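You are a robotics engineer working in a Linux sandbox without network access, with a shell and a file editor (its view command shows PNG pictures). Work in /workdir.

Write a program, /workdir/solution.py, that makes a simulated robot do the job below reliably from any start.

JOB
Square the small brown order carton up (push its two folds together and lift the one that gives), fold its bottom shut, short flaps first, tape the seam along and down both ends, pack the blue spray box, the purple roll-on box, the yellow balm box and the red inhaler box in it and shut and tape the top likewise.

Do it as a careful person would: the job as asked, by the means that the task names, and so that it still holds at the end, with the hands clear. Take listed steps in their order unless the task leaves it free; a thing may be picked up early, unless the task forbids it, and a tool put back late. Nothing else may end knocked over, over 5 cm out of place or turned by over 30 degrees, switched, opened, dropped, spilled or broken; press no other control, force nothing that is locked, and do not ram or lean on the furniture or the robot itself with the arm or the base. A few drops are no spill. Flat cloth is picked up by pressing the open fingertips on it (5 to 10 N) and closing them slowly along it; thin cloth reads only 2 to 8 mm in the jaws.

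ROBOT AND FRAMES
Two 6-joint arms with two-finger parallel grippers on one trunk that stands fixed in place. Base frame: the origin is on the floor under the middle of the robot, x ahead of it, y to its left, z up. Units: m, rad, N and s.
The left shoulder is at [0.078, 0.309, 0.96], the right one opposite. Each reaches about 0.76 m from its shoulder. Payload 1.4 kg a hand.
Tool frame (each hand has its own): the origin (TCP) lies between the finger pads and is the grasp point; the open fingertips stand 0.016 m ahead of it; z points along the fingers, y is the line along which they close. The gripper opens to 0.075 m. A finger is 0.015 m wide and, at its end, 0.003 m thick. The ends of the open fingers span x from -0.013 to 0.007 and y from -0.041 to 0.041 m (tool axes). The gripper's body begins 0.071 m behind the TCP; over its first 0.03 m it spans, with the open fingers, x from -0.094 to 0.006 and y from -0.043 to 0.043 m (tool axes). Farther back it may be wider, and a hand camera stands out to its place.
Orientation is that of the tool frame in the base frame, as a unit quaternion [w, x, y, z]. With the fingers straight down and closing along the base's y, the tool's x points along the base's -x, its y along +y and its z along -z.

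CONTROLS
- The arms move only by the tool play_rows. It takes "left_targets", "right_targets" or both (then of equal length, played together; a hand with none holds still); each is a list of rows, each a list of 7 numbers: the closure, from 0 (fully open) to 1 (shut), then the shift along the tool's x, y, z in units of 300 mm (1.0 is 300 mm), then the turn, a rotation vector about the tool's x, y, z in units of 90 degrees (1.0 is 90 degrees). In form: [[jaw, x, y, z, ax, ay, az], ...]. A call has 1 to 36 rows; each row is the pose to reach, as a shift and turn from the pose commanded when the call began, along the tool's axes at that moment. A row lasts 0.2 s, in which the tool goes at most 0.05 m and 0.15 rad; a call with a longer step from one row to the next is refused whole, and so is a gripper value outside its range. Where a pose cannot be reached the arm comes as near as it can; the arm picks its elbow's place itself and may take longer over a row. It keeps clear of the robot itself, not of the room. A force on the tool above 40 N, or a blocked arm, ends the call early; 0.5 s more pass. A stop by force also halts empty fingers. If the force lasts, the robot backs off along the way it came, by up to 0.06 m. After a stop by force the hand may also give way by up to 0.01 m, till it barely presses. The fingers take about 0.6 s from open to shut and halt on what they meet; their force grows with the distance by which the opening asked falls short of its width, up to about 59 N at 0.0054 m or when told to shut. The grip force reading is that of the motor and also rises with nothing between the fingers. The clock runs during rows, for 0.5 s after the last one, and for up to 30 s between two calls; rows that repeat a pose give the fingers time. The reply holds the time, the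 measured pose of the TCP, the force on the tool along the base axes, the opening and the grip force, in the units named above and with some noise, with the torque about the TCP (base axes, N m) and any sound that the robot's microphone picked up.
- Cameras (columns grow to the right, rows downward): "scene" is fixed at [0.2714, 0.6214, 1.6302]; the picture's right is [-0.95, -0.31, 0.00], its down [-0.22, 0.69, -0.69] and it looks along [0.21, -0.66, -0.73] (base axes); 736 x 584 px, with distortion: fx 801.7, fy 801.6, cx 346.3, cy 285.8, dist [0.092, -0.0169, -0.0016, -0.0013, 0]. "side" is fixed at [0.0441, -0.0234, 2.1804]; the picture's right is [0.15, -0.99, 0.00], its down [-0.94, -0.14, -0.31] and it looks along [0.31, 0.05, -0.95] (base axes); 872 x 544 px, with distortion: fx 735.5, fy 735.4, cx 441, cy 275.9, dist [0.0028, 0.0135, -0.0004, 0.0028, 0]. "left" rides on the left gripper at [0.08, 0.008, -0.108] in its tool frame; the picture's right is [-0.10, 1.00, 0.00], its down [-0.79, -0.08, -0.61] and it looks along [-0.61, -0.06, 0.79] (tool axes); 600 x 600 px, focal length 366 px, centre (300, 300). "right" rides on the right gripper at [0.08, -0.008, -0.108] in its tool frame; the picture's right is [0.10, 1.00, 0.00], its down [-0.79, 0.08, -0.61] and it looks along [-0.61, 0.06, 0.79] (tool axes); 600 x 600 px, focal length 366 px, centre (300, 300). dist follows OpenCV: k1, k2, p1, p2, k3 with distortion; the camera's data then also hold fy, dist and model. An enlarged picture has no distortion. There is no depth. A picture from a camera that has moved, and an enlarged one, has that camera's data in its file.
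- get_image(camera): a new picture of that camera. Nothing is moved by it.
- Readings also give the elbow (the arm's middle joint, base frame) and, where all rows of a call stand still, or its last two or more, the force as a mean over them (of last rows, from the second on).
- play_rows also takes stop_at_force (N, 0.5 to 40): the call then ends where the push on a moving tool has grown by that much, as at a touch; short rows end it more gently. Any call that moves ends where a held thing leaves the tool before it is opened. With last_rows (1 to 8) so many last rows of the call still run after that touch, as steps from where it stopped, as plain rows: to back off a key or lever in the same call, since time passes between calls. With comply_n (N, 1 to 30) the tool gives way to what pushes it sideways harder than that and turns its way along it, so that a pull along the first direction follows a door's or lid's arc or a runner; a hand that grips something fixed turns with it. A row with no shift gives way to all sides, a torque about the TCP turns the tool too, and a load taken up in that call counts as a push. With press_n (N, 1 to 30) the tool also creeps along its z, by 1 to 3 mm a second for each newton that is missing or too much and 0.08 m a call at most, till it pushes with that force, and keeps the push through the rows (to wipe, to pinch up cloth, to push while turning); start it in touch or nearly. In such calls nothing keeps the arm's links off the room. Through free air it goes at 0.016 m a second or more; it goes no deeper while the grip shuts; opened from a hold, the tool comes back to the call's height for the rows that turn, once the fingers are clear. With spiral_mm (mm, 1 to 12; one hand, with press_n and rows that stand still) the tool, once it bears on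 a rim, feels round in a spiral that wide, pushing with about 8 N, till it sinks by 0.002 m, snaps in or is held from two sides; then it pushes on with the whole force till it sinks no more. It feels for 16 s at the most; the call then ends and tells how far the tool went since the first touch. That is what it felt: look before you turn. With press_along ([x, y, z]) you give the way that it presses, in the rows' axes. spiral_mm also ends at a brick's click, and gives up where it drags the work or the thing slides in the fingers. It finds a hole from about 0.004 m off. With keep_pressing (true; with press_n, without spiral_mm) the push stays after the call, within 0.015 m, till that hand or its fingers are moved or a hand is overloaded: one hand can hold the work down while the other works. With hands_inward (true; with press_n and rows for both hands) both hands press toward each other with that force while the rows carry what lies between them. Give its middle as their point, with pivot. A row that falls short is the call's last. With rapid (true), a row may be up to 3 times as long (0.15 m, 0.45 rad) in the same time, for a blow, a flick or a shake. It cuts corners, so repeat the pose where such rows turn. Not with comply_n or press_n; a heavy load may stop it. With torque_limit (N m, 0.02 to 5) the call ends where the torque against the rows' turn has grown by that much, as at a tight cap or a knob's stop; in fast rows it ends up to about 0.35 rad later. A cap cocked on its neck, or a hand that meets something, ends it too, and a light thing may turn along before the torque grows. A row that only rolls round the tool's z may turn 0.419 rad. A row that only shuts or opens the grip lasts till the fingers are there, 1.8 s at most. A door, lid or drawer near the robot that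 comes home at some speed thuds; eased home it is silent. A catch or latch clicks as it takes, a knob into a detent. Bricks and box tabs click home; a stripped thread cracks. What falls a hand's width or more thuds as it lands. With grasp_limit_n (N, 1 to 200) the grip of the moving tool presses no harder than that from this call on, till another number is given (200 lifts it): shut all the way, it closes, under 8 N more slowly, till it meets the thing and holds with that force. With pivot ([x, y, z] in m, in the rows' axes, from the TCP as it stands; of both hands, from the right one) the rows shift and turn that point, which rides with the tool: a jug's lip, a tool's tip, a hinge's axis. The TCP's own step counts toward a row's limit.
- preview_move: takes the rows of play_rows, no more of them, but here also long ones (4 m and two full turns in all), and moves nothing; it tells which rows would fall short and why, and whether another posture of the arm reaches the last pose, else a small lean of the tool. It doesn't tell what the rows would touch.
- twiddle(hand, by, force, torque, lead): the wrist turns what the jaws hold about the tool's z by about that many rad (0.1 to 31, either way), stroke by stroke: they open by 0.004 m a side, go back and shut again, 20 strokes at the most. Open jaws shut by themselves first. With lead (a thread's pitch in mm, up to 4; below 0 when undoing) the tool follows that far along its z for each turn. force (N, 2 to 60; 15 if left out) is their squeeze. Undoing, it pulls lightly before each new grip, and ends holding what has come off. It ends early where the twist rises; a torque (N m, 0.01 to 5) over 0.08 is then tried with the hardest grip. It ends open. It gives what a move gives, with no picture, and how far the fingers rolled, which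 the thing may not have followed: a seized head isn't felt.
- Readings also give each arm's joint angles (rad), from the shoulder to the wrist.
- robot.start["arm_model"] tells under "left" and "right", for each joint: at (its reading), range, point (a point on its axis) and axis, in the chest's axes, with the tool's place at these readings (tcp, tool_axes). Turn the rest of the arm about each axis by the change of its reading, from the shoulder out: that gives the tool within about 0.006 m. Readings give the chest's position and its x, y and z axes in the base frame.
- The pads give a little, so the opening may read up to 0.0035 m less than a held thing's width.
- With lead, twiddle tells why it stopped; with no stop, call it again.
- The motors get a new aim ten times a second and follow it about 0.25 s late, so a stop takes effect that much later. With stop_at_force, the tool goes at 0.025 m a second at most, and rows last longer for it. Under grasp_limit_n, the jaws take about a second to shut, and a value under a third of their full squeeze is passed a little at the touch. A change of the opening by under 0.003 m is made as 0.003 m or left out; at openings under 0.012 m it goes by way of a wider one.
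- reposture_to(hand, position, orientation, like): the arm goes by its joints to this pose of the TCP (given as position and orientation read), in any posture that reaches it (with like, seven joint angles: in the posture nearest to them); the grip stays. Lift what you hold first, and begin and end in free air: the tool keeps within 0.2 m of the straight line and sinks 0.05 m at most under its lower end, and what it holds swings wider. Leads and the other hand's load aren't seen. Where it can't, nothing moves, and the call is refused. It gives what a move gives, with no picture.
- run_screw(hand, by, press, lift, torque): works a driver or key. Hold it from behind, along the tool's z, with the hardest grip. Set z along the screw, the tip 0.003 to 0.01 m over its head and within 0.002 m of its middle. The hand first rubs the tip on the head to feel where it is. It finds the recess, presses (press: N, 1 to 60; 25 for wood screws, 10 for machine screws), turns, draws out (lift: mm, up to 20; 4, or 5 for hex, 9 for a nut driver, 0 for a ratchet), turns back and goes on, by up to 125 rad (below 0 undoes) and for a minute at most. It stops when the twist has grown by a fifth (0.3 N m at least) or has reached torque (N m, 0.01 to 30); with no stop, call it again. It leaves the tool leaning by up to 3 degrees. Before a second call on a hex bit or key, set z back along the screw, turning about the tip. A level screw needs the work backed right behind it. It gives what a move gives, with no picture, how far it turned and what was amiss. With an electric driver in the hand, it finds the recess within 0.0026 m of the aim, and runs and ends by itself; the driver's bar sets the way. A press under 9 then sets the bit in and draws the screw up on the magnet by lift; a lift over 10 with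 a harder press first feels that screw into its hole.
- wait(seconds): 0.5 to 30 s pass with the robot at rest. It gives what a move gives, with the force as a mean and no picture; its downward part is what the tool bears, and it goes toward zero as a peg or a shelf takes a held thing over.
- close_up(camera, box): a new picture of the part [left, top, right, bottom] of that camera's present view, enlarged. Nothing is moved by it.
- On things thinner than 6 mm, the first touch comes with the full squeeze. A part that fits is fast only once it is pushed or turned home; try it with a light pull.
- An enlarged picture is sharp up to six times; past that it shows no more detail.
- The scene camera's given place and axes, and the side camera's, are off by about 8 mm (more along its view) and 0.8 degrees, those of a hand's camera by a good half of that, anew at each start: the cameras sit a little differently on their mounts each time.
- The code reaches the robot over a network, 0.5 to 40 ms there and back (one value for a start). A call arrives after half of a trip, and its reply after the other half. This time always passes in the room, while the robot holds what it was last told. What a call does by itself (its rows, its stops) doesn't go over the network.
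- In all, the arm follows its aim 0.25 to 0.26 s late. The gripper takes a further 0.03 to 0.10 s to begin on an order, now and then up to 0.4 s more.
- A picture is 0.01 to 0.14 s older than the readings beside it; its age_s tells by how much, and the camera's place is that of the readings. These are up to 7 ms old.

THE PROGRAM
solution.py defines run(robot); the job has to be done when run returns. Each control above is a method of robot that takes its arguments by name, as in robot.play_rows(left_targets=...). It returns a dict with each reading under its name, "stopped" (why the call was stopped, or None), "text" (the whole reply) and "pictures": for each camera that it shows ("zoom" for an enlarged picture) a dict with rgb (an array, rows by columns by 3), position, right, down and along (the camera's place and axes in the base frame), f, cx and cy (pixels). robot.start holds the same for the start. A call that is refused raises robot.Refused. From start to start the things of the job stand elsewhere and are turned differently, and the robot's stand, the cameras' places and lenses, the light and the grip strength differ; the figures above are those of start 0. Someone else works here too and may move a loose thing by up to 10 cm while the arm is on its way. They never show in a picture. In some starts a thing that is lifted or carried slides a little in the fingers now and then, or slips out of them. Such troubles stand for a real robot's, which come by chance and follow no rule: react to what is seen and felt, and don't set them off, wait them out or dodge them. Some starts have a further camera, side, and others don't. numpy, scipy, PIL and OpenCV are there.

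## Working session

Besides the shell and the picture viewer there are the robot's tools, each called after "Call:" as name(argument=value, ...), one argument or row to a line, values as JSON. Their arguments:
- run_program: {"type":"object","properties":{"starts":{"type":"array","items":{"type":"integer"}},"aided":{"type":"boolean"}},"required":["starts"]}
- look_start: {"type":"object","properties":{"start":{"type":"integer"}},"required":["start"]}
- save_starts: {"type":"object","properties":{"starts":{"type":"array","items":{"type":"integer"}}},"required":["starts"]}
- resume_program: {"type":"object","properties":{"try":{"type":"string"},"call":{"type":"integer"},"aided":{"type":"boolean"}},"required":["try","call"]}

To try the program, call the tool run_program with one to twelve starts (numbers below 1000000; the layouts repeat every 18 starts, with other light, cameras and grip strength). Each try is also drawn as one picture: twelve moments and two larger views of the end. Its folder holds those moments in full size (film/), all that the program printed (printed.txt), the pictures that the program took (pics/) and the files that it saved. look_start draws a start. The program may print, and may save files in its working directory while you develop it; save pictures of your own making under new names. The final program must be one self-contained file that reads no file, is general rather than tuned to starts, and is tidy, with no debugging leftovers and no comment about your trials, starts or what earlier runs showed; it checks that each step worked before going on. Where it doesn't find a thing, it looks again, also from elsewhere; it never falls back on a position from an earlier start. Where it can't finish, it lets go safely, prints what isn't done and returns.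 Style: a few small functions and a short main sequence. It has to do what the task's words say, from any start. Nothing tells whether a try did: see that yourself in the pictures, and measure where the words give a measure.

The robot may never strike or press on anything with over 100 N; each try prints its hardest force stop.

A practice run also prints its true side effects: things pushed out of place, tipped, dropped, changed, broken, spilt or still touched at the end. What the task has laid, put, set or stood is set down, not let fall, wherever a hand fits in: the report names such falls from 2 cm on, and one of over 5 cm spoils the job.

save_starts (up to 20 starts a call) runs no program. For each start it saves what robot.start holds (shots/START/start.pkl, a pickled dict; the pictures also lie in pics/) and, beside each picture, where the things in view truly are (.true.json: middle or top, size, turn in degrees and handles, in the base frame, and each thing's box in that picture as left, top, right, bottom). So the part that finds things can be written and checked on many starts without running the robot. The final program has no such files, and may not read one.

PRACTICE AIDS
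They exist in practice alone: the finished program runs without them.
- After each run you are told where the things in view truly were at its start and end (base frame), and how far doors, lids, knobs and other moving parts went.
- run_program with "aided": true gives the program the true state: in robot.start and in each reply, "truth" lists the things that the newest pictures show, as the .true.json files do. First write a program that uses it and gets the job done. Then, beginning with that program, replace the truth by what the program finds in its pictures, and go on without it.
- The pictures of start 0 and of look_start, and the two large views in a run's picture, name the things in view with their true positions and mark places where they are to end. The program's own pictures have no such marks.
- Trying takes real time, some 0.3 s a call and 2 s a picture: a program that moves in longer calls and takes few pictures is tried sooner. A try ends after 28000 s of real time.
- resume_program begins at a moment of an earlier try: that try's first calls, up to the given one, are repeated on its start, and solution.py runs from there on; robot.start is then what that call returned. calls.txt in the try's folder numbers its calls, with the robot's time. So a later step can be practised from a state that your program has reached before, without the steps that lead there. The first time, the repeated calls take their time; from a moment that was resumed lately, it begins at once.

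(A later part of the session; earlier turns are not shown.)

```bash
cd /workdir; cat src/p3*.py src/p4*.py
```

```text
# ---------------------------------------------------------------------------- seeing

# hue, half width of hue, least and most saturation, least brightness
COLOURS = {'brown': (32, 11, 0.24, 0.68, 0.12), 'orange': (31, 10, 0.53, 2, 0.2),
           'green': (140, 45, 0.13, 0.5, 0.1), 'white': (0, 200, -1, 0.17, 0.55),
           'blue': (217, 18, 0.3, 2, 0.15), 'purple': (272, 22, 0.25, 2, 0.12),
           'yellow': (53, 9, 0.42, 2, 0.2), 'red': (3, 13, 0.42, 2, 0.15), 'dark': (0, 200, -1, 0.2, -1)}


def ramp(value, low, high):
    return np.clip((value - low) / (high - low), 0, 1)


class View:
    """A picture, the true place of its camera and the balls of the arms that hide things in it."""

    def __init__(self, picture, camera=None, place=None, blockers=np.zeros((0, 4)), tint=1):
        axes = np.column_stack([picture['right'], picture['down'], picture['along']])
        self.stated = pose(picture['position'], Rotation.from_matrix(axes).as_matrix())
        self.camera, self.place = camera, self.stated if place is None else place
        self.focus = np.array([picture['f'], picture.get('fy', picture['f'])])
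        self.centre = np.array([picture['cx'], picture['cy']]) - 0.5
        self.distortion = picture.get('dist', np.zeros(5))
        self.rgb = cv2.GaussianBlur((picture['rgb'] / tint).astype(np.float32), (0, 0), 0.7)
        self.blockers = np.c_[at(inverse(self.place), blockers[:, :3]), blockers[:, 3]]
        self.masks = {}

    def project(self, points, place=None):
        """Pixels of points; those that the camera cannot see land far outside the picture."""
        local = at(inverse(self.place if place is None else place), points)
        x, y = np.moveaxis(local[..., :2] / np.maximum(local[..., 2:], 1e-3), -1, 0)
        r = x * x + y * y
        k1, k2, p1, p2, k3 = self.distortion
        gain = np.where(r < 1.5, 1 + r * (k1 + r * (k2 + r * k3)), 10)
        return np.stack([x * gain + 2 * p1 * x * y + p2 * (r + 2 * x * x),
                         y * gain + 2 * p2 * x * y + p1 * (r + 2 * y * y)], -1) * self.focus + self.centre

    def shows(self, points, border=5):
        pixels = self.project(points)
        inside = ((pixels > border) & (pixels < np.array(self.rgb.shape[1::-1]) - border)).all(-1)
        local = at(inverse(self.place), points)
        distance = np.linalg.norm(local, axis=-1, keepdims=True)
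        centres, radii = self.blockers[:, :3], self.blockers[:, 3]
        along = local / distance @ centres.T
        hidden = ((centres ** 2).sum(1) - along ** 2 < radii ** 2) & (along > 0.05) & (along < distance)
        return inside & (local[..., 2] > 0.03) & ~hidden.any(-1)

    def mask(self, *colours):
        """How much each pixel has one of the colours, from 0 to 1."""
        if colours not in self.masks:
            hue, saturation, value = cv2.split(cv2.cvtColor(self.rgb / 255, cv2.COLOR_RGB2HSV))
            self.masks[colours] = np.max([
                ramp(np.abs(wrap(hue - middle)), width + 2, width - 2) * ramp(value, dim - 0.03, dim + 0.03)
                * ramp(saturation, low - 0.03, low + 0.03) * ramp(saturation, high + 0.03, high - 0.03)
                * (value < 0.3 if name == 'dark' else 1)
                for name in colours for middle, width, low, high, dim in [COLOURS[name]]], 0).astype(np.float32)
        return self.masks[colours]

    def sample(self, image, pixels):
        grid = pixels.reshape(len(pixels), -1, 2).astype(np.float32)
        found = cv2.remap(image, grid[..., 0], grid[..., 1], cv2.INTER_LINEAR, borderMode=cv2.BORDER_REPLICATE)
        return found.reshape(pixels.shape[:-1] + image.shape[2:])

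    def share(self, points, *colours):
        """The mean of a mask over those points that are in view, and how many they are."""
        points = points[self.shows(points)]
        return (self.sample(self.mask(*colours), self.project(points)).mean() if len(points) else 0), len(points)


def edge_points(halves, spacing):
    """Points along the edges of blocks: the block, the place in it and the edge's axis."""
    found = []
    for k, half in enumerate(halves):
        for axis, signs in itertools.product(range(3), itertools.product((-1, 1), repeat=2)):
            count = int(2 * half[axis] / spacing)
            if count > 1:
                points = np.tile(np.insert(signs, axis, 0) * half, (count, 1))
                points[:, axis] = np.linspace(-1, 1, count) * (half[axis] - spacing * 0.7)
                found.append(np.c_[np.full(count, k), points, np.full(count, axis)])
    found = np.concatenate(found)
    return found[:, 0].astype(int), found[:, 1:4], found[:, 4].astype(int)


def on_blocks(shape, block, local):
    return shape[0][block, :3, 3] + np.einsum('nij,nj->ni', shape[0][block, :3, :3], local)


def first_hit(shape, origin, rays):
    """Where each ray first meets the shape, in lengths of the ray; infinite where it misses."""
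    start = within(shape, origin)
    along = within(shape, origin + rays) - start + 1e-12
    a, b = (-shape[1] - start) / along, (shape[1] - start) / along
    near, far = np.minimum(a, b).max(-1), np.maximum(a, b).min(-1)
    return np.where((near < far) & (far > 0), near, np.inf).min(-1)


def outline(shape, view, place, others=None, spacing=0.006):
    """Points on a shape's silhouette: block, place in it, pixel and outward normal in the picture."""
    block, local, axis = edge_points(shape[1], spacing)
    points, eye = on_blocks(shape, block, local), place[:3, 3]
    keep = view.shows(at(view.place @ inverse(place), points))
    block, local, axis, points = block[keep], local[keep], axis[keep], points[keep]
    rays = points - eye
    normals = np.cross(shape[0][block, :3, axis], rays)
    normals /= np.linalg.norm(normals, axis=1, keepdims=True) + 1e-12
    normals *= np.sign(((points - shape[0][block, :3, 3]) * normals).sum(1, keepdims=True))
    pixel = np.linalg.norm(rays, axis=1, keepdims=True) / view.focus[0]
    keep = np.isinf(first_hit(shape, eye, rays + 0.0002 * normals))
    keep &= np.isinf(first_hit(shape, eye, rays + 3 * pixel * normals))
    if others is not None:
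        keep &= first_hit(others, eye, rays) > 1
    outward = normals[keep] @ place[:3, :2]
    outward /= np.linalg.norm(outward, axis=1, keepdims=True) + 1e-12
    return block[keep], local[keep], view.project(points[keep], place), outward


def seek_edges(view, pixels, outward, reach, colours):
    """How far out from each pixel the colours end, to a fraction of a pixel; NaN where they do not."""
    if not len(pixels):
        return np.zeros(0)
    span = np.arange(-reach - 4, reach + 4.1, 0.5)
    grid = pixels[:, None] + span[:, None] * outward[:, None]
    sums = np.cumsum(view.sample(view.mask(*colours), grid), 1)
    inner, rows = np.arange(8, len(span) - 8), np.arange(len(pixels))
    drop = (2 * sums[:, inner] - sums[:, inner - 7] - sums[:, inner + 7]) / 7
    best = (drop * (1 - 0.4 * np.abs(span[inner]) / reach)).argmax(1)
    window = view.sample(view.rgb, grid[rows[:, None], inner[best][:, None] + np.arange(-7, 8)])
    inside, outside = window[:, :3].mean(1), window[:, -3:].mean(1)
    contrast = inside - outside - 0.8 * (inside - outside).mean(1, keepdims=True)
    blend = np.einsum('nkc,nc->nk', window - outside[:, None], contrast)
    blend /= ((inside - outside) * contrast).sum(1, keepdims=True) + 1e-6
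    gripper = (outside.max(1) < 75) & (np.ptp(outside, axis=1) < 0.17 * outside.max(1) + 3)
    offset = span[inner[best]] - 3.75 + np.clip(blend, -0.1, 1.1).sum(1) / 2
    return np.where((drop[rows, best] > 0.6) & ~gripper, offset, np.nan)


class Fit:
    """Fits a model, which gives a shape for its parameters, to silhouettes in views.

    Each view may be nudged too, by about slack. The parameters stay within about spread of
    guess. Afterwards quality is the share of the silhouette that lies on an edge.
    """

    def __init__(self, model, guess, spread, views, colours, reach=0.02, others=None,
                 slack=(0.001, 0.003), spacing=0.006):
        self.model, self.views, self.size = model, views, len(guess)
        start = np.r_[guess, np.zeros(6 * len(views))]
        scale = np.r_[spread, np.tile(np.repeat(slack, 3), len(views))]
        middle = model(start[:self.size])[0][:, :3, 3].mean(0)
        self.pixel = [np.linalg.norm(view.place[:3, 3] - middle) / view.focus[0] for view in views]
        x = start.copy()
        for width in [reach * 0.6 ** k for k in range(12) if reach * 0.6 ** k > 0.003] + [0.002, 0.002]:
            total, precision = self.match(x, width, colours, others, spacing)
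            for _ in range(3):
                misses, J = self.linearised(x, scale)
                weights = 1 / (1 + (2 * misses / precision) ** 2) / precision ** 2
                normal = J.T @ (J * weights[:, None]) + np.eye(len(x))
                x = x - scale * np.linalg.solve(normal, J.T @ (weights * misses) + (x - start) / scale)
        self.x, self.places = x[:self.size], self.unpack(x)[1]
        self.covariance = np.linalg.inv(normal) * np.outer(scale, scale)
        self.doubt = np.sqrt(np.diag(self.covariance))[:self.size]
        self.support = int((np.abs(misses) < precision).sum())
        self.quality = self.support / max(total, 1)

    def unpack(self, x):
        nudges = x[self.size:].reshape(-1, 6)
        return self.model(x[:self.size]), [nudged(view.place, n) for view, n in zip(self.views, nudges)]

    def match(self, x, width, colours, others, spacing):
        shape, places = self.unpack(x)
        self.edges, total, precision = [], 0, []
        for view, place, pixel in zip(self.views, places, self.pixel):
            block, local, pixels, outward = outline(shape, view, place, others, spacing)
            reach = int(np.clip(width / pixel, 3, 70))
            offset = seek_edges(view, pixels, outward, reach, colours)
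            ok = ~np.isnan(offset)
            self.edges.append((block[ok], local[ok], (pixels + offset[:, None] * outward)[ok], outward[ok]))
            total, precision = total + len(ok), precision + [reach / 2] * ok.sum()
        return total, np.array(precision)

    def misses(self, shape, k, place):
        block, local, pixels, outward = self.edges[k]
        return ((self.views[k].project(on_blocks(shape, block, local), place) - pixels) * outward).sum(1)

    def linearised(self, x, scale):
        shape, places = self.unpack(x)
        steps = 1e-3 * np.diag(scale)
        shapes = [self.model((x + step)[:self.size]) for step in steps[:self.size]]
        misses, parts = [], []
        for k, place in enumerate(places):
            misses.append(self.misses(shape, k, place))
            parts.append(np.zeros((len(misses[k]), len(x))))
            for j, other in enumerate(shapes):
                parts[k][:, j] = self.misses(other, k, place) - misses[k]
            first = self.size + 6 * k
            for j in range(first, first + 6):
                parts[k][:, j] = self.misses(shape, k, nudged(place, steps[j, first:first + 6])) - misses[k]
        return np.concatenate(misses), np.concatenate(parts) / 1e-3


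class Map:
    """A grid over the workplace, on which views are laid together."""

    CELL = 0.005

    def __init__(self, middle=(0.42, -0.1), radius=(0.52, 0.85)):
        x, y = (np.arange(m - r, m + r, self.CELL) for m, r in zip(middle, radius))
        self.points = np.stack(np.meshgrid(x, y, [0.0], indexing='ij'), -1)[:, :, 0]

    def colour(self, views, colours, heights):
        """The mean of a mask over all views and heights that see each cell; 0 where none does."""
        total = seen = 0
        for view, height in itertools.product(views, heights):
            points = self.points + (TABLE + height) * Z
            shown = view.shows(points[::2, ::2]).repeat(2, 0).repeat(2, 1)[:len(points), :points.shape[1]]
            total = total + shown * view.sample(view.mask(*colours), view.project(points))
            seen = seen + shown
        return total / (seen + 0.3)

    def cover(self, values, size, heading):
        """The mean of values over a rectangle, for each place of its middle."""
        count = int(np.hypot(*size[:2]) / 2 / self.CELL) + 1
        cells = (np.indices((2 * count + 1,) * 2).transpose(1, 2, 0) - count) * self.CELL
        beyond = np.abs(cells @ turn(Z, heading)[:2, :2]) - np.array(size[:2]) / 2
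        kernel = ramp(beyond.max(-1), self.CELL / 2, -self.CELL / 2)
        return cv2.filter2D(values.astype(np.float32), -1, kernel / kernel.sum(), borderType=cv2.BORDER_CONSTANT)

    def search(self, values, size, headings=range(-90, 90, 6)):
        """The rectangle that covers the highest values: their mean and its x, y and heading."""
        scores = np.array([self.cover(values, size, heading) for heading in headings])
        k, i, j = np.unravel_index(scores.argmax(), scores.shape)
        return scores[k, i, j], np.r_[self.points[i, j, :2], headings[k]]


def locate(views, colours, size, grid=None, headings=range(-90, 90, 6)):
    """Roughly where a block of this colour and size stands on the table."""
    grid = grid or Map()
    heights = size[2] * (np.array([0.2, 0.5, 0.9]) if size[2] > 0.02 else np.ones(1))
    values = grid.colour(views, colours, heights) - grid.colour(views, ('green',), heights)
    return grid.search(values, size, headings)


# ---------------------------------------------------------------------------- the things

LONG, WIDE, CARD, FLAP, SLOT = 0.2, 0.15, 0.0035, 0.076, 0.003
LONG_WALL, SHORT_WALL = 0.106, 0.098
FLAT_CARTON = (LONG + WIDE, LONG_WALL + 2 * FLAP, 0.009)
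CARD_COLOUR = np.array([1.23, 1.03, 0.74])
BOX = np.array([0.128, 0.035, 0.082])
BOXES = ('blue', 'purple', 'yellow', 'red')
LEAFLET, LEAFLET_LEAN = (0.193, 0.42, 0.267), 30
ROLL, ROLLER = np.array([0.037, 0.0085, 0]), np.array([0.1415, -0.0505, 0])
HANDLE = np.array([-0.0885, -0.017, -0.002])
GUN_LEVEL = 0.029


def on_table(spot, height=0):
    """The pose for x, y and heading."""
    return pose([spot[0], spot[1], TABLE + height], turn(Z, spot[2]))


def spot_of(T):
    return np.r_[T[:2, 3], heading_of(T[:3, 0])]


def carton_shape(T, fold=90, upper=(0, 0, 0, 0), lower=(0, 0, 0, 0)):
    """Walls and flaps round T's z axis, in the order -y, +x, +y, -x; the long walls lie along x."""
    sides, parts = (LONG * X, WIDE * way(fold)), []
    for k, sign in enumerate((1, 1, -1, -1)):
        width, height = (WIDE, SHORT_WALL) if k % 2 else (LONG, LONG_WALL)
        along = sign * sides[k % 2] / width
        out = np.array([along[1], -along[0], 0])
        middle = sides[1 - k % 2] * (sign if k % 2 else -sign) / 2 + out * CARD / 2
        parts.append((pose(middle, np.column_stack([along, Z, out])), (width, height, CARD)))
        for end, angle in ((1, np.radians(upper[k])), (-1, np.radians(lower[k]))):
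            free, face = end * Z * np.cos(angle) - out * np.sin(angle), end * out * np.cos(angle) + Z * np.sin(angle)
            parts.append((pose(middle + (end * Z * height + free * FLAP) / 2, np.column_stack([along, free, face])),
                          (width - 2 * SLOT, FLAP, CARD)))
    return moved(blocks(*parts), T)


def lying_pose(spot, fold):
    """The carton on its front wall, with its bottom flaps to the right of the heading."""
    return on_table(spot, CARD + WIDE * way(fold)[1] / 2) @ pose(0, turn(X, 90))


def lying_carton(spot, fold=2):
    return carton_shape(lying_pose(spot, fold), fold)


def box_size(flat):
    return BOX[[0, 2, 1]] if flat else BOX


def box_shape(spot, flat):
    return block_on_table(spot, box_size(flat))


def leaflet_shape(spot):
    depth, width, height = LEAFLET
    slope = turn(Y, LEAFLET_LEAN - 90)
    length = height / slope[2, 0]
    return blocks((on_table(spot) @ pose(-depth / 2 * X, slope) @ pose(length / 2 * X), (length, width, 0.002)))


def block_on_table(spot, size):
    return blocks((on_table(spot, size[2] / 2), size))


def gun_shape(T):
    """The tape roll and the handle."""
    roll = [(pose(ROLL, turn(Z, angle)), (0.1075, 0.0142, 0.05)) for angle in range(0, 180, 15)]
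    return moved(blocks(*roll, (pose(HANDLE), (0.13, 0.021, 0.033))), T)


def gun_bulk(T):
    return moved(blocks((pose(ROLL), (0.11, 0.11, 0.058)), (pose(HANDLE), (0.13, 0.025, 0.036)),
                        (pose([0.12, -0.035, 0]), (0.07, 0.06, 0.058))), T)


# ---------------------------------------------------------------------------- getting bearings

def rest_pose(arm):
    return pose([0.18, -0.55 * arm.side, 1.05], facing(-65 * arm.side, 72))


def rest(*arms):
    for arm in arms:
        arm.travel(rest_pose(arm))


def viewpoints(arm, target, distances=(0.25, 0.4), slopes=(35, 85), margin=0.04):
    """Free postures from which the hand's camera sees target above the fingers."""
    random, count = np.random.default_rng(len(arm.bot.obstacles)), 1500
    angles = random.uniform([0, 90 + slopes[0], 0], [360, 90 + slopes[1], 360], (count, 3))
    cameras = np.tile(np.eye(4), (count, 1, 1))
    cameras[:, :3, :3] = Rotation.from_euler('ZYZ', angles, degrees=True).as_matrix()
    cameras[:, :3, 3] = target - cameras[:, :3, 2] * random.uniform(*distances, (count, 1))
    q, room = arm.solve(cameras @ pose(0, turn(X, -13)) @ inverse(arm.mount))
    q = q[room > 0.1]
    return q[arm.clearance(q) > margin] if len(q) else q


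def look_at(arm, target, unlike=None, **limits):
    """Takes a picture of target from the nearest good posture, on another side than unlike."""
    postures = viewpoints(arm, target, **limits)
    check(len(postures), 'the %s arm has no place to look from' % arm.name)
    cost = np.linalg.norm((postures - arm.aim) * [2, 2, 2, 1, 1, 0.7], axis=1)
    if unlike is not None:
        eyes = (arm.tool(postures) @ arm.mount)[:, :3, 3]
        cost -= 15 * np.linalg.norm(eyes - unlike.place[:3, 3], axis=1).clip(0, 0.2)
    arm.travel(arm.tool(postures[cost.argmin()]))
    return arm.bot.look(arm)


def varied(postures, start, count):
    """Some postures that differ much from each other, in an order that is quick to go through."""
    chosen, tour = [postures[np.abs(postures - start).max(1).argmin()]], [start]
    while len(chosen) < count:
        nearest = np.linalg.norm((postures[:, None] - chosen) * [2, 1.5, 1.5, 1, 1, 0.7], axis=2).min(1)
        chosen.append(postures[nearest.argmax()])
    while chosen:
        tour.append(chosen.pop(np.abs(np.array(chosen) - tour[-1]).max(1).argmin()))
    return tour[1:]


def adjust(bot, sightings, spot):
    """Calibrates both arms from where their cameras were seen to be; gives the carton's spot."""
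    spread = np.r_[np.tile(np.repeat([0.012, 0.04, 0.006, 0.01, 0.003, 0.005], 3), 2), 0.03, 0.03, 3]

    def misses(x):
        errors = x * spread
        bot.left.calibrate(errors[:18])
        bot.right.calibrate(errors[18:36])
        change, found = on_table(spot + errors[36:]) @ inverse(on_table(spot)), [x]
        for arm, encoders, place, weights in sightings:
            miss = weights @ difference(arm.tool(encoders + arm.offsets) @ arm.mount, change @ place)
            found.append(miss / (1 + miss @ miss / 50) ** 0.25)
        return np.concatenate(found)

    x = least_squares(misses, np.zeros(len(spread)), max_nfev=5).x
    misses(x)
    return spot + (x * spread)[36:]


def balance_colours(bot, view, spot):
    """Learns a camera's colour cast from the card."""
    patch = np.random.default_rng(0).uniform(-0.1, 0.1, (200, 3)) * [1, 1, 0]
    points = at(on_table(spot, 0.009), patch)
    colour = np.median(view.sample(view.rgb, view.project(points[view.shows(points)])), axis=0)
    tint = colour / CARD_COLOUR
    bot.tints[view.camera] = bot.tints.get(view.camera, 1) * np.clip(tint / tint.mean(), 0.85, 1.15)


def find_flat_carton(views, slack):
    score, spot = locate(views, ('brown',), FLAT_CARTON)
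    check(score > 0.4, 'the flat carton is not in sight')
    spot[2] = wrap(spot[2] + 90, 180) - 90
    return Fit(lying_carton, spot, [0.01, 0.01, 3], views, ('brown',), 0.03, slack=slack).x


def put_flat_carton(bot, spot):
    bot.places['carton'], bot.obstacles['carton'] = spot, block_on_table(spot, FLAT_CARTON)


def calibrate_fixed(bot, old, new, spot):
    """Corrects a fixed camera's place; one that sees too little of the carton is not used."""
    shape, whole = lying_carton(spot), bot.fixed[new.camera]
    fit = Fit(lambda _: shape, [], [], [new], ('brown',), 0.035, slack=(0.01, 0.014))
    if fit.support < 90:
        del bot.fixed[new.camera]
        return
    old.place = new.place = fit.places[0]
    earlier = Fit(lambda _: shape, [], [], [old], ('brown',), 0.002, slack=(1e-4, 1e-4))
    check(earlier.support > 0.7 * fit.support, 'the carton was moved meanwhile')
    whole.place = new.place @ inverse(new.stated) @ whole.stated
    balance_colours(bot, new, spot)


def calibrate(bot):
    """Looks at the flat carton from many postures to learn the errors of arms and cameras."""
    bot.obstacles = {'unknown': blocks((pose([0.5, 0, TABLE]), (1, 2, 0.2)), (pose([0.8, 0, 1]), (0.45, 2, 0.6)))}
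    rest(*bot.arms)
    first = spot = find_flat_carton(bot.look_fixed(), (0.008, 0.014))
    middle, shape = np.r_[spot[:2], TABLE], lying_carton(spot)
    before, sightings, views = bot.look_fixed(middle, 0.25), [], []
    for arm in bot.arms:
        for k, q in enumerate(varied(viewpoints(arm, middle, (0.27, 0.42)), arm.aim, 8)):
            arm.travel(arm.tool(q))
            view = bot.look(arm)
            view.place = on_table(first) @ inverse(on_table(spot)) @ view.place
            known = sum(seen[0] is arm for seen in sightings) > 1
            fit = Fit(lambda _: shape, [], [], [view], ('brown',), 0.025 if known else 0.07, slack=(0.02, 0.06))
            if fit.quality > 0.5 and fit.support > 60:
                noise = fit.covariance * 0.1 + np.diag(np.repeat([0.0005, 0.0012], 3) ** 2)
                sightings.append((arm, arm.encoders, fit.places[0], np.linalg.cholesky(np.linalg.inv(noise)).T))
                spot = adjust(bot, sightings, first)
                views.append(view)
                view.place = fit.places[0]
        check(sum(seen[0] is arm for seen in sightings) > 4, 'the %s camera saw too little of the carton' % arm.name)
        balance_colours(bot, views[-1], first)
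        rest(arm)
    for old, new in zip(before, bot.look_fixed(middle, 0.25)):
        calibrate_fixed(bot, old, new, spot)
    put_flat_carton(bot, spot)


def find_table(bot, views):
    """The table's frame has its origin in the middle of the front edge and x pointing inward."""
    grid = Map()
    green = cv2.morphologyEx(np.uint8(grid.colour(views, ('green',), [0]) > 0.45), cv2.MORPH_OPEN, np.ones((5, 5)))
    _, labels, stats, _ = cv2.connectedComponentsWithStats(green)
    cells = grid.points[(stats[labels, cv2.CC_STAT_AREA] > 400) & (green > 0)][:, :2]
    check(len(cells) > 2000, 'the table is not in sight')
    middle, size, angle = cv2.minAreaRect(np.float32(cells * 1000))
    heading, size = wrap(angle + 90 * (size[0] > size[1]), 180), np.sort(size) / 1000 + grid.CELL
    centre = on_table([middle[0] / 1000, middle[1] / 1000, heading])
    bot.table, bot.table_size = centre @ pose(-size[0] / 2 * X), size
    bot.obstacles['table'] = blocks((centre @ pose(-0.1 * Z), (size[0] + 0.01, 2.5, 0.2)))
    inside = (np.abs(at(inverse(centre), grid.points)[..., :2]) < size / 2).all(-1)
    card = grid.colour(views, ('white',), [0]) - 3 * grid.colour(views, ('green',), [0])
    _, spot = grid.search(card * inside, LEAFLET, [heading])
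    bot.places['leaflet'] = Fit(leaflet_shape, spot, [0.02, 0.02, 3], views, ('white',), 0.03).x
    bot.obstacles['leaflet'] = joined([leaflet_shape(bot.places['leaflet']),
                                       block_on_table(bot.places['leaflet'], LEAFLET[:2] + (0.02,))])
    bot.obstacles['wall'] = blocks((bot.table @ pose((size[0] + 0.1) * X), (0.2, 2.5, 2)))


def others_than(bot, *names):
    return joined([shape for name, shape in bot.obstacles.items() if name not in names + ('table', 'wall', 'unknown')])


def find_gun(bot, views, near=None):
    grid = Map() if near is None else Map(near[:2], (0.3, 0.3))
    roll = grid.cover(grid.colour(views, ('orange', 'red'), [0.01, 0.03, 0.05]), (0.09, 0.09), 0)
    roll = np.minimum(roll, 3 * grid.cover(grid.colour(views, ('orange',), [0.01, 0.03, 0.05]), (0.09, 0.09), 0))
    check(roll.max() > 0.35, 'the tape gun is not in sight')
    middle = grid.points.reshape(-1, 3)[roll.argmax()]
    spots = [np.r_[(middle - turn(Z, heading) @ ROLL)[:2], heading] for heading in range(-180, 180, 4)]
    handle = HANDLE + np.linspace(-0.06, 0.06, 13)[:, None] * X
    spot = max(spots, key=lambda s: sum(np.prod(view.share(at(on_table(s, GUN_LEVEL), handle), 'red')) for view in views))
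    fit = Fit(lambda s: gun_shape(on_table(s, GUN_LEVEL)), spot, [0.02, 0.02, 10], views, ('orange', 'red'), 0.015)
    check(fit.support > 30, 'the tape gun is not clearly seen')
    bot.places['gun'], bot.obstacles['gun'] = fit.x, gun_bulk(on_table(fit.x, GUN_LEVEL))
    return fit


def find_box(bot, colour, views, near=None):
    """Finds a box, standing or flat, in the views."""
    grid, fits = Map() if near is None else Map(near[:2], (0.2, 0.2)), {}
    for flat in (False, True):
        score, spot = locate(views, (colour,), box_size(flat), grid)
        if score > 0.2:
            fits[flat] = Fit(lambda s: box_shape(s, flat), spot, [0.02, 0.02, 15], views, (colour, 'white'), 0.018,
                             others_than(bot, colour))
    check(fits, 'the %s box is not in sight' % colour)
    flat = max(fits, key=lambda key: fits[key].quality)
    check(fits[flat].quality > 0.35 and fits[flat].support > 25, 'the %s box is not clearly seen' % colour)
    put_box(bot, colour, fits[flat].x, flat)
    return fits


def put_box(bot, colour, spot, flat):
    bot.places[colour], bot.flat[colour], bot.obstacles[colour] = spot, flat, box_shape(spot, flat)


def track_box(bot, colour, *arms):
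    """Looks at a box where it should be, and farther afield if it is not there."""
    spot, flat = bot.places[colour], bot.flat[colour]
    middle = on_table(spot, 0.03)[:3, 3]
    views = [bot.look(arm) for arm in arms] + bot.look_fixed(middle)
    fit = Fit(lambda s: box_shape(s, flat), spot, [0.01, 0.01, 8], views, (colour, 'white'), 0.012,
              others_than(bot, colour))
    if fit.quality > 0.55 and fit.support > 40 and (fit.doubt < [0.002, 0.002, 2]).all():
        return put_box(bot, colour, fit.x, flat)
    arm = arms[0] if arms else min(bot.arms, key=lambda a: np.linalg.norm(a.shoulder - middle))
    bot.obstacles['unknown'] = block_on_table(spot, (0.3, 0.3, 0.085))
    try:
        views.append(look_at(arm, middle, distances=(0.25, 0.45), slopes=(40, 85)))
        views.append(look_at(arm, middle, views[-1], distances=(0.25, 0.45), slopes=(30, 85)))
    finally:
        del bot.obstacles['unknown']
    find_box(bot, colour, views)


def survey(bot):
    """Finds the table, the leaflet, the tape gun and the boxes."""
    carton, views = on_table(bot.places['carton']), bot.look_fixed()
    for arm in bot.arms:
        target = np.r_[0.9 * bot.places['carton'][0], carton[1, 3] - 0.33 * arm.side, TABLE]
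        views.append(look_at(arm, target, distances=(0.33, 0.45), slopes=(50, 85)))
        views.append(look_at(arm, target, views[-1], distances=(0.33, 0.45), slopes=(45, 85)))
        rest(arm)
    find_table(bot, views)
    find_gun(bot, views)
    for colour in BOXES * 2:
        find_box(bot, colour, views, bot.places.get(colour))
    del bot.obstacles['unknown']
```

```bash
cd /workdir; cat src/p5*.py
```

```text
# ---------------------------------------------------------------------------- sliding, clamping, carrying

TABLE_FRICTION = 0.27
TURN_RATE = {'carton': 200, 'box': 330}    # degrees that a flat thing follows for each metre that it slides


def table_spot(bot, x, y, heading):
    return spot_of(bot.table @ pose([x, y, 0], turn(Z, heading)))


def in_table(bot, spot):
    return spot_of(inverse(bot.table) @ on_table(spot))


def near_spot(a, b, distance, angle):
    return np.linalg.norm(a[:2] - b[:2]) < distance and abs(wrap(a[2] - b[2], 180)) < angle


def footing(bot, spots, size, ignore):
    """For a rectangle at each spot, the gap to other things and how far its middle is on the table."""
    spots = np.asarray(spots)
    u, v = (np.linspace(-side / 2, side / 2, int(side / 0.02) + 2) for side in size[:2])
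    rim = np.array([(a, b, 0.005, 1) for a in u for b in v if a in u[[0, -1]] or b in v[[0, len(v) // 2, -1]]])
    frames = hinge(2, np.radians(spots[..., 2]), spots * [1, 1, 0] + TABLE * Z)
    gap = gap_to_shape(rim @ frames.swapaxes(-1, -2) * [1, 1, 1, 0], others_than(bot, *ignore))
    middle = at(inverse(bot.table), frames[..., :3, 3])[..., :2] - [bot.table_size[0] / 2, 0]
    return gap, (bot.table_size / 2 - np.abs(middle)).min(-1)


def stroke(start, goal, via=None):
    """Spots along a way on the table, turning evenly with the distance."""
    corners = np.array([start[:2]] + ([] if via is None else [via]) + [goal[:2]])
    along = np.r_[0, np.cumsum(np.linalg.norm(np.diff(corners, axis=0), axis=1) + 1e-6)]
    return np.c_[corners, start[2] + wrap(goal[2] - start[2], 180) * along / along[-1]], along[-1]


def can_slide(bot, name, size, spots):
    """Whether the way keeps off other things and on the table, or gets no worse than it begins."""
    fine = np.concatenate([np.linspace(a, b, 7) for a, b in zip(spots, spots[1:])])
    gap, inside = footing(bot, fine, size, (name,))
    return gap.min() > min(gap[0] - 0.002, 0.006) and inside.min() > min(inside[0] - 0.002, 0.045)


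def free_ways(bot, name, size, goal):
    """Ways to slide a thing to goal, with a detour where it has to turn much; the best come first."""
    start = bot.places[name]
    needed = abs(wrap(goal[2] - start[2], 180)) / TURN_RATE['carton' if name == 'carton' else 'box']
    vias = [(start + goal)[:2] / 2 + r * way(a)[:2] for r in (0.03, 0.05, 0.07, 0.1) for a in range(0, 360, 30)]
    ways = sorted((stroke(start, goal, via) for via in [None] + vias), key=lambda w: max(w[1], 3 * needed - 2 * w[1]))
    return (spots for spots, _ in ways[:40 if name == 'carton' else 12] if can_slide(bot, name, size, spots))


def slide_grip(arm, name, size, spots):
    """The best way to press open fingertips on a flat thing all along spots, in its top's frame."""
    if name == 'carton':
        points, swings = [np.array([x, y, 0]) for x in (0, -0.07, 0.07) for y in (0, -0.04)], range(0, 360, 30)
    else:
        points, swings = [0 * X, 0.02 * X, -0.02 * X], [a + b for a in (0, 180) for b in (0, 20, -20, 40, -40, 55, -55)]
    choices = list(itertools.product(points, swings, (0, 12, -12, 24, -24, 36, -36, -48)))
    grips = np.array([tip_at(point, facing(swing, 90 - lean)) for point, swing, lean in choices])
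    tops = np.array([on_table(spot, size[2]) for spot in spots])
    scores = arm.rate(tops @ grips[:, None], ignore=(name, 'table'), opening=0.07,
                      touch=joined([bot_table(arm), block_on_table(spots[0], size)]))
    best = (scores - [0.02 * np.linalg.norm(point) + 5e-5 * abs(lean) for point, _, lean in choices]).argmax()
    return grips[best] if scores[best] > 0.006 else None


def bot_table(arm):
    return arm.bot.obstacles['table']


def slide(arm, name, size, spots, grip, force=11):
    """Drags a flat thing through spots with the fingertips, which are above the first."""
    poses = [on_table(spot, size[2]) @ grip for spot in spots]
    arm.move(shifted(poses[0], 0.008 * Z))
    arm.settle()
    arm.press(-force * Z, poses[0], step=0.004)
    for a, b, T in zip(spots, spots[1:], poses[1:]):
        arm.press(-force * Z + TABLE_FRICTION * force * unit(np.r_[(b - a)[:2], 1e-9]))
        arm.move(T, step=0.012, angle=4)
    arm.press(0 * Z)
    arm.move(arm.raised(poses[-1], 0.03), arm.raised(poses[-1], 0.09))
    del arm.bot.obstacles[name]


def hover(arm, T, opening, height=0.09):
    """Brings a hand above T, and the other one out of its way."""
    other = arm.bot.left if arm.side > 0 else arm.bot.right
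    rest(other)
    arm.travel(arm.raised(T, height), opening)


def track_flat_carton(bot, *arms):
    spot = bot.places['carton']
    middle = np.r_[spot[:2], TABLE]
    views = [bot.look(arm) for arm in arms] + bot.look_fixed(middle, 0.3)
    fit = Fit(lying_carton, spot, [0.02, 0.02, 8], views, ('brown',), 0.03, others_than(bot, 'carton'))
    if fit.quality < 0.55 or fit.support < 80 or (fit.doubt > [0.002, 0.002, 1]).any():
        views.append(look_at(bot.right, middle, distances=(0.3, 0.45), slopes=(50, 85)))
        fit.x = find_flat_carton(views, (0.001, 0.003))
    put_flat_carton(bot, fit.x)


def slide_carton(bot, goal, distance, angle):
    """Brings the flat carton near a spot, stroke by stroke."""
    arm = bot.right
    for _ in range(8):
        start = bot.places['carton']
        if near_spot(start, goal, distance, angle):
            return
        grips = ((spots, slide_grip(arm, 'carton', FLAT_CARTON, spots))
                 for spots in free_ways(bot, 'carton', FLAT_CARTON, goal))
        spots, grip = next((found for found in grips if found[1] is not None), (None, None))
        check(grip is not None, 'there is no way to slide the carton')
        hover(arm, on_table(start, FLAT_CARTON[2]) @ grip, 0.07, 0.15)
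        track_flat_carton(bot, arm)
        if near_spot(bot.places['carton'], start, 0.01, 3):
            hover(arm, on_table(start, FLAT_CARTON[2]) @ grip, 0.07, 0.06)
            slide(arm, 'carton', FLAT_CARTON, spots, grip)
            put_flat_carton(bot, spots[-1])
            arm.move(arm.raised(arm.goal, 0.08))
            track_flat_carton(bot, arm)
    check(near_spot(bot.places['carton'], goal, 2 * distance, 2 * angle), 'the carton does not follow the hand')


def shift_carton_aside(bot):
    """Makes room in the middle of the table by sliding the carton toward the tape gun."""
    spots = np.array([table_spot(bot, 0.105, y, -90) for y in np.arange(-0.25, 0.1, 0.005)])
    gap, _ = footing(bot, spots, FLAT_CARTON, ('carton',) + BOXES)
    slide_carton(bot, spots[(gap > 0.02).argmax()], 0.015, 5)


class Clamp:
    """Both hands' shut fingertips on the two ends of a thing's x axis, which rolls between them.

    frames are the thing's poses along the way and rolls how far it has rolled at each.
    """

    def __init__(self, bot, name, contact, frames, rolls, size):
        self.bot, self.frames, self.paths, self.signs, self.score = bot, np.array(frames), {}, {}, 1
        toward_left = np.sign(frames[0][:3, 0] @ (bot.left.shoulder - bot.right.shoulder))
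        for arm in bot.arms:
            sign = self.signs[arm] = -arm.side * toward_left
            tools, costs = clamp_tools(sign, tuple(contact), tuple(rolls))
            options = self.frames @ tools
            scores = arm.rate(options, ignore=(name,), opening=0, touch=blocks((frames[0], size)))
            best = (np.minimum(scores, 0.012) - costs - (scores < 0.004)).argmax()
            self.paths[arm], self.score = options[best], min(self.score, min(scores[best], 0.012) - costs[best] / 2)
            if scores[best] < 0.004:
                self.score = -1
                return

    def outside(self, index, distance):
        return {arm: shifted(path[index], distance * self.signs[arm] * self.frames[index][:3, 0])
                for arm, path in self.paths.items()}

    def hover(self, height):
        for arm, T in self.outside(0, 0.012).items():
            arm.travel(arm.raised(T, height), 0)

    def squeeze(self, index, force, lift=0, **how):
        self.bot.move({arm: [path[index]] for arm, path in self.paths.items()}, **how, pushes={
            arm: (lift / 2 * Z - force * sign * self.frames[index][:3, 0], TIP) for arm, sign in self.signs.items()})

    def play(self, force, weight, height):
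        self.bot.move({arm: [T] for arm, T in self.outside(0, 0.012).items()}, step=0.015)
        self.bot.settle(*self.paths)
        self.squeeze(0, force, step=0.003)
        for index in range(1, len(self.frames)):
            self.squeeze(index, force, weight * (index < len(self.frames) - 1), step=0.008, angle=4)
            self.bot.settle(*self.paths, ignore=[self.frames[index][:3, 0]], rounds=2, tolerance=0.003)
        self.squeeze(-1, 0, step=0.003)
        self.bot.move({arm: [T, arm.raised(T, height)] for arm, T in self.outside(-1, 0.014).items()}, step=0.015)


@functools.cache
def clamp_tools(sign, contact, rolls):
    """Ways to hold a tool against one end, in the thing's frames, and what speaks against each."""
    choices = [choice for choice in itertools.product((1, 0.7, 0.4), (30, 42, 55), range(-75, 46, 15), range(-135, 136, 45))
               if choice[1] > 50 - abs(choice[3]) / 3]
    point = np.array(contact) * [sign, 1, 1]
    tools = [[tip_at(point, turn(X, start + (follow - 1) * roll) @ facing(90 + 90 * sign, 90 - lean, spin))
              for roll in rolls] for follow, lean, start, spin in choices]
    return np.array(tools), np.array([0.008 * (1 - follow) + 1e-4 * abs(lean - 42) for follow, lean, _, _ in choices])


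def stood_up(spots):
    """Where flat boxes come to stand when they are rolled to their right."""
    return spots + (BOX[1] + BOX[2]) / 2 * way(spots[..., 2] - 90)


def room_to_stand(bot, colour, spots):
    gap, inside = footing(bot, stood_up(spots), BOX, (colour,))
    return (gap > 0.006) & (inside > 0.04)


def tumbling(bot, colour, spot):
    """The better of the two ways to stand a flat box on a long side: the clamp and where it ends."""
    found, size, rolls = [], box_size(True), (0, 30, 60, 90)
    spots = np.array([spot, spot + [0, 0, 180]])
    for spot in spots[room_to_stand(bot, colour, spots)]:
        start = on_table(spot, size[2] / 2)
        frames = [turned(start, start[:3, 0], roll, at(start, -size / 2 * [0, 1, 1])) for roll in rolls]
        found.append((Clamp(bot, colour, (size[0] / 2 + 0.003, 0.028, -0.002), frames, rolls, size), stood_up(spot)))
    return max(found, key=lambda way_up: way_up[0].score, default=(None, None))


def tumble(bot, colour):
    start = bot.places[colour]
    tumbling(bot, colour, start)[0].hover(0.1)
    track_box(bot, colour, *bot.arms)
    if not (bot.flat[colour] and near_spot(bot.places[colour], start, 0.01, 6)):
        return
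    clamp, end = tumbling(bot, colour, bot.places[colour])
    check(clamp and clamp.score > 0, 'the %s box cannot be stood up where it is' % colour)
    clamp.hover(0.06)
    clamp.play(6.5, 1.2, 0.06)
    put_box(bot, colour, end, False)
    track_box(bot, colour, *bot.arms)


def slide_box(bot, arm, colour, spots, grip):
    size = box_size(True)
    hover(arm, on_table(spots[0], size[2]) @ grip, 0.07)
    track_box(bot, colour, arm)
    if bot.flat[colour] and near_spot(bot.places[colour], spots[0], 0.006, 5):
        hover(arm, on_table(spots[0], size[2]) @ grip, 0.07, 0.06)
        slide(arm, colour, size, spots, grip)
        put_box(bot, colour, spots[-1], True)
        track_box(bot, colour, arm)


def slide_to_tumble(bot, colour, wanted):
    """A short slide to where a flat box can be stood up well, as the details for slide_box."""
    start, size = bot.places[colour], box_size(True)
    goals = np.array([table_spot(bot, x, y, 0)[:2].tolist() + [heading] for x in np.arange(0.05, 0.3, 0.02)
                      for y in np.arange(-0.1, 0.32, 0.02) for heading in range(30, 151, 15)])
    length = np.maximum(np.linalg.norm((goals - start)[:, :2], axis=1), np.abs(wrap(goals[:, 2] - start[2], 180)) / TURN_RATE['box'])
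    goals = goals[np.argsort(0.4 * length + np.linalg.norm(goals[:, :2] - [0.38, -0.02], axis=1) + np.abs(goals[:, 2] - 90) / 500)]
    gap, _ = footing(bot, goals, size + [0.04, 0, 0], (colour,))
    goals = goals[(gap > 0.006) & np.any([room_to_stand(bot, colour, goals + [0, 0, flip]) for flip in (0, 180)], 0)]
    ways = (next(free_ways(bot, colour, size, goal), None) for goal in goals[:150])
    for spots in itertools.islice((spots for spots in ways if spots is not None), 12):
        clamp, _ = tumbling(bot, colour, spots[-1])
        for arm in bot.arms if clamp and clamp.score > wanted else ():
            grip = slide_grip(arm, colour, size, spots)
            if grip is not None:
                return arm, colour, spots, grip


def slide_apart(bot, colour):
    """A slide that takes a flat box farther from its neighbours, as the details for slide_box."""
    start, size = bot.places[colour], box_size(True)
    goals = np.array([start + length * way(heading) for length in (0.03, 0.06, 0.1) for heading in range(0, 360, 20)])
    gap, _ = footing(bot, np.r_[goals, [start]], size, (colour,))
    for k in np.argsort(-gap):
        spots = stroke(start, goals[k % len(goals)])[0]
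        for arm in bot.arms if gap[k] > gap[-1] + 0.012 and can_slide(bot, colour, size, spots) else ():
            grip = slide_grip(arm, colour, size, spots)
            if grip is not None:
                return arm, colour, spots, grip


def box_grips(choices, depth):
    return np.array([tip_at([offset * np.cos(np.radians(flip)), 0, BOX[2] - depth], facing(flip, 90 - lean))
                     for flip, offset, lean in choices])


def carry_grip(arm, colour, *spots):
    """The best grip on a standing box that serves at all spots: its score, pose and opening."""
    choices = list(itertools.product((0, 180), (0, -0.02, 0.02), (0, 10, -10, 20, 30, 40, 48)))
    grips, found = box_grips(choices, 0.03), []
    options = np.array([on_table(spot, lift) for spot in spots for lift in (0, 0.04)]) @ grips[:, None]
    costs = np.array([0.05 * abs(offset) + 4e-5 * abs(lean) for _, offset, lean in choices])
    for opening in (0.06, 0.048):
        scores = np.minimum(arm.rate(options, ignore=(colour,), opening=opening), 0.008)
        best = (scores - costs - (scores < 0.001)).argmax()
        found.append((scores[best], grips[best], opening))
    return max(found, key=lambda grip: grip[0] + grip[2] / 4)


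def pick_box(bot, arm, colour, grip, opening, lift):
    """Grips and lifts a standing box; false if it is not where it was."""
    start = bot.places[colour]
    hover(arm, on_table(start) @ grip, opening)
    track_box(bot, colour, arm)
    if bot.flat[colour] or not near_spot(bot.places[colour], start, 0.01, 6):
        return False
    T = on_table(np.r_[bot.places[colour][:2], start[2] + wrap(bot.places[colour][2] - start[2], 180)]) @ grip
    arm.travel(arm.raised(T, 0.045), ignore=(colour,))
    arm.settle()
    arm.move(T, step=0.008)
    arm.settle(rounds=1)
    arm.set_jaws(0, grasp_limit_n=30)
    arm.opening = 0
    check(abs(arm.reading('opening') - 0.034) < 0.005, 'the %s box was not gripped' % colour)
    del bot.obstacles[colour]
    cells = np.array(list(itertools.product((-0.05, -0.017, 0.017, 0.05), [0], (0.018, 0.041, 0.064))))
    arm.cargo = np.c_[at(inverse(grip), cells), np.full(len(cells), 0.02)]
    arm.weight = (1.2 * Z, at(inverse(grip), BOX[2] / 2 * Z))
    arm.move(arm.raised(T, 0.03), arm.raised(T, lift), step=0.015)
    return True


def let_go(arm, opening):
    arm.weight, arm.cargo = (0 * Z, TIP), arm.cargo[:0]
    arm.move()
    arm.set_jaws(opening)


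def carry_box(bot, arm, colour, goal, grip, opening):
    if not pick_box(bot, arm, colour, grip, opening, 0.1):
        return
    T = on_table(goal) @ grip
    arm.travel(arm.raised(T, 0.1))
    arm.move(arm.raised(T, 0.03), shifted(T, 0.01 * Z), step=0.015)
    arm.settle()
    arm.move(shifted(T, -0.002 * Z), step=0.003)
    let_go(arm, opening)
    put_box(bot, colour, goal, False)
    arm.move(arm.raised(T, 0.04), arm.raised(T, 0.09), step=0.015)
    track_box(bot, colour, arm)


def carry_to_any(bot, arm, colour, goals, then=None, margin=0.025):
    """The first goal to which the arm can carry a box, and from which then could take it."""
    start = bot.places[colour]
    if carry_grip(arm, colour, start)[0] < 0.001:
        return None
    gap, inside = footing(bot, goals, BOX, (colour,))
    for spot in np.array(goals)[(gap > margin) & (inside > 0.05)][:40]:
        if then is None or carry_grip(then, colour, spot)[0] > 0.007:
            for goal in (spot, spot + [0, 0, 180]):
                score, grip, opening = carry_grip(arm, colour, start, goal)
                if score > 0.001:
                    return arm, colour, goal, grip, opening


def stored(bot, colour):
    x, y, _ = in_table(bot, bot.places[colour])
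    return not bot.flat[colour] and x > 0.31 and y < 0.03


def next_box_move(bot, colours):
    """What to do next to get one of these boxes standing at the back of the table."""
    store = [table_spot(bot, x, y, 0) for x in (0.345, 0.37) for y in np.arange(-0.24, 0.01, 0.01)]
    middle = [table_spot(bot, x, y, heading) for x in np.arange(0.08, 0.26, 0.03)
              for y in np.arange(-0.1, 0.4, 0.03) for heading in (0, 30, -30)]
    middle.sort(key=lambda spot: np.linalg.norm(spot[:2] - [0.37, -0.02]))
    colours = sorted(colours, key=lambda colour: bot.places[colour][1])
    standing, flat = [c for c in colours if not bot.flat[c]], [c for c in colours if bot.flat[c]]
    for colour in standing:
        yield carry_box, carry_to_any(bot, bot.right, colour, store, margin=0.03)
    for colour in standing:
        yield carry_box, carry_to_any(bot, bot.left, colour, middle, bot.right)
    for wanted in (0.007, 0.002):
        for colour in flat:
            clamp, _ = tumbling(bot, colour, bot.places[colour])
            yield tumble, clamp and clamp.score > wanted - 0.002 and (colour,)
        for colour in flat:
            yield slide_box, slide_to_tumble(bot, colour, wanted)
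    for colour in flat[::-1]:
        yield slide_box, slide_apart(bot, colour)


def store_boxes(bot):
    """Stands all boxes up at the back of the table, out of the carton's way."""
    for _ in range(30):
        colours = [colour for colour in BOXES if not stored(bot, colour)]
        if not colours:
            return
        action, details = next((move for move in next_box_move(bot, colours) if move[1]), (None, None))
        check(action, 'there is no way to move the boxes')
        action(bot, *details)
    raise Trouble('the boxes could not be stood aside')
```

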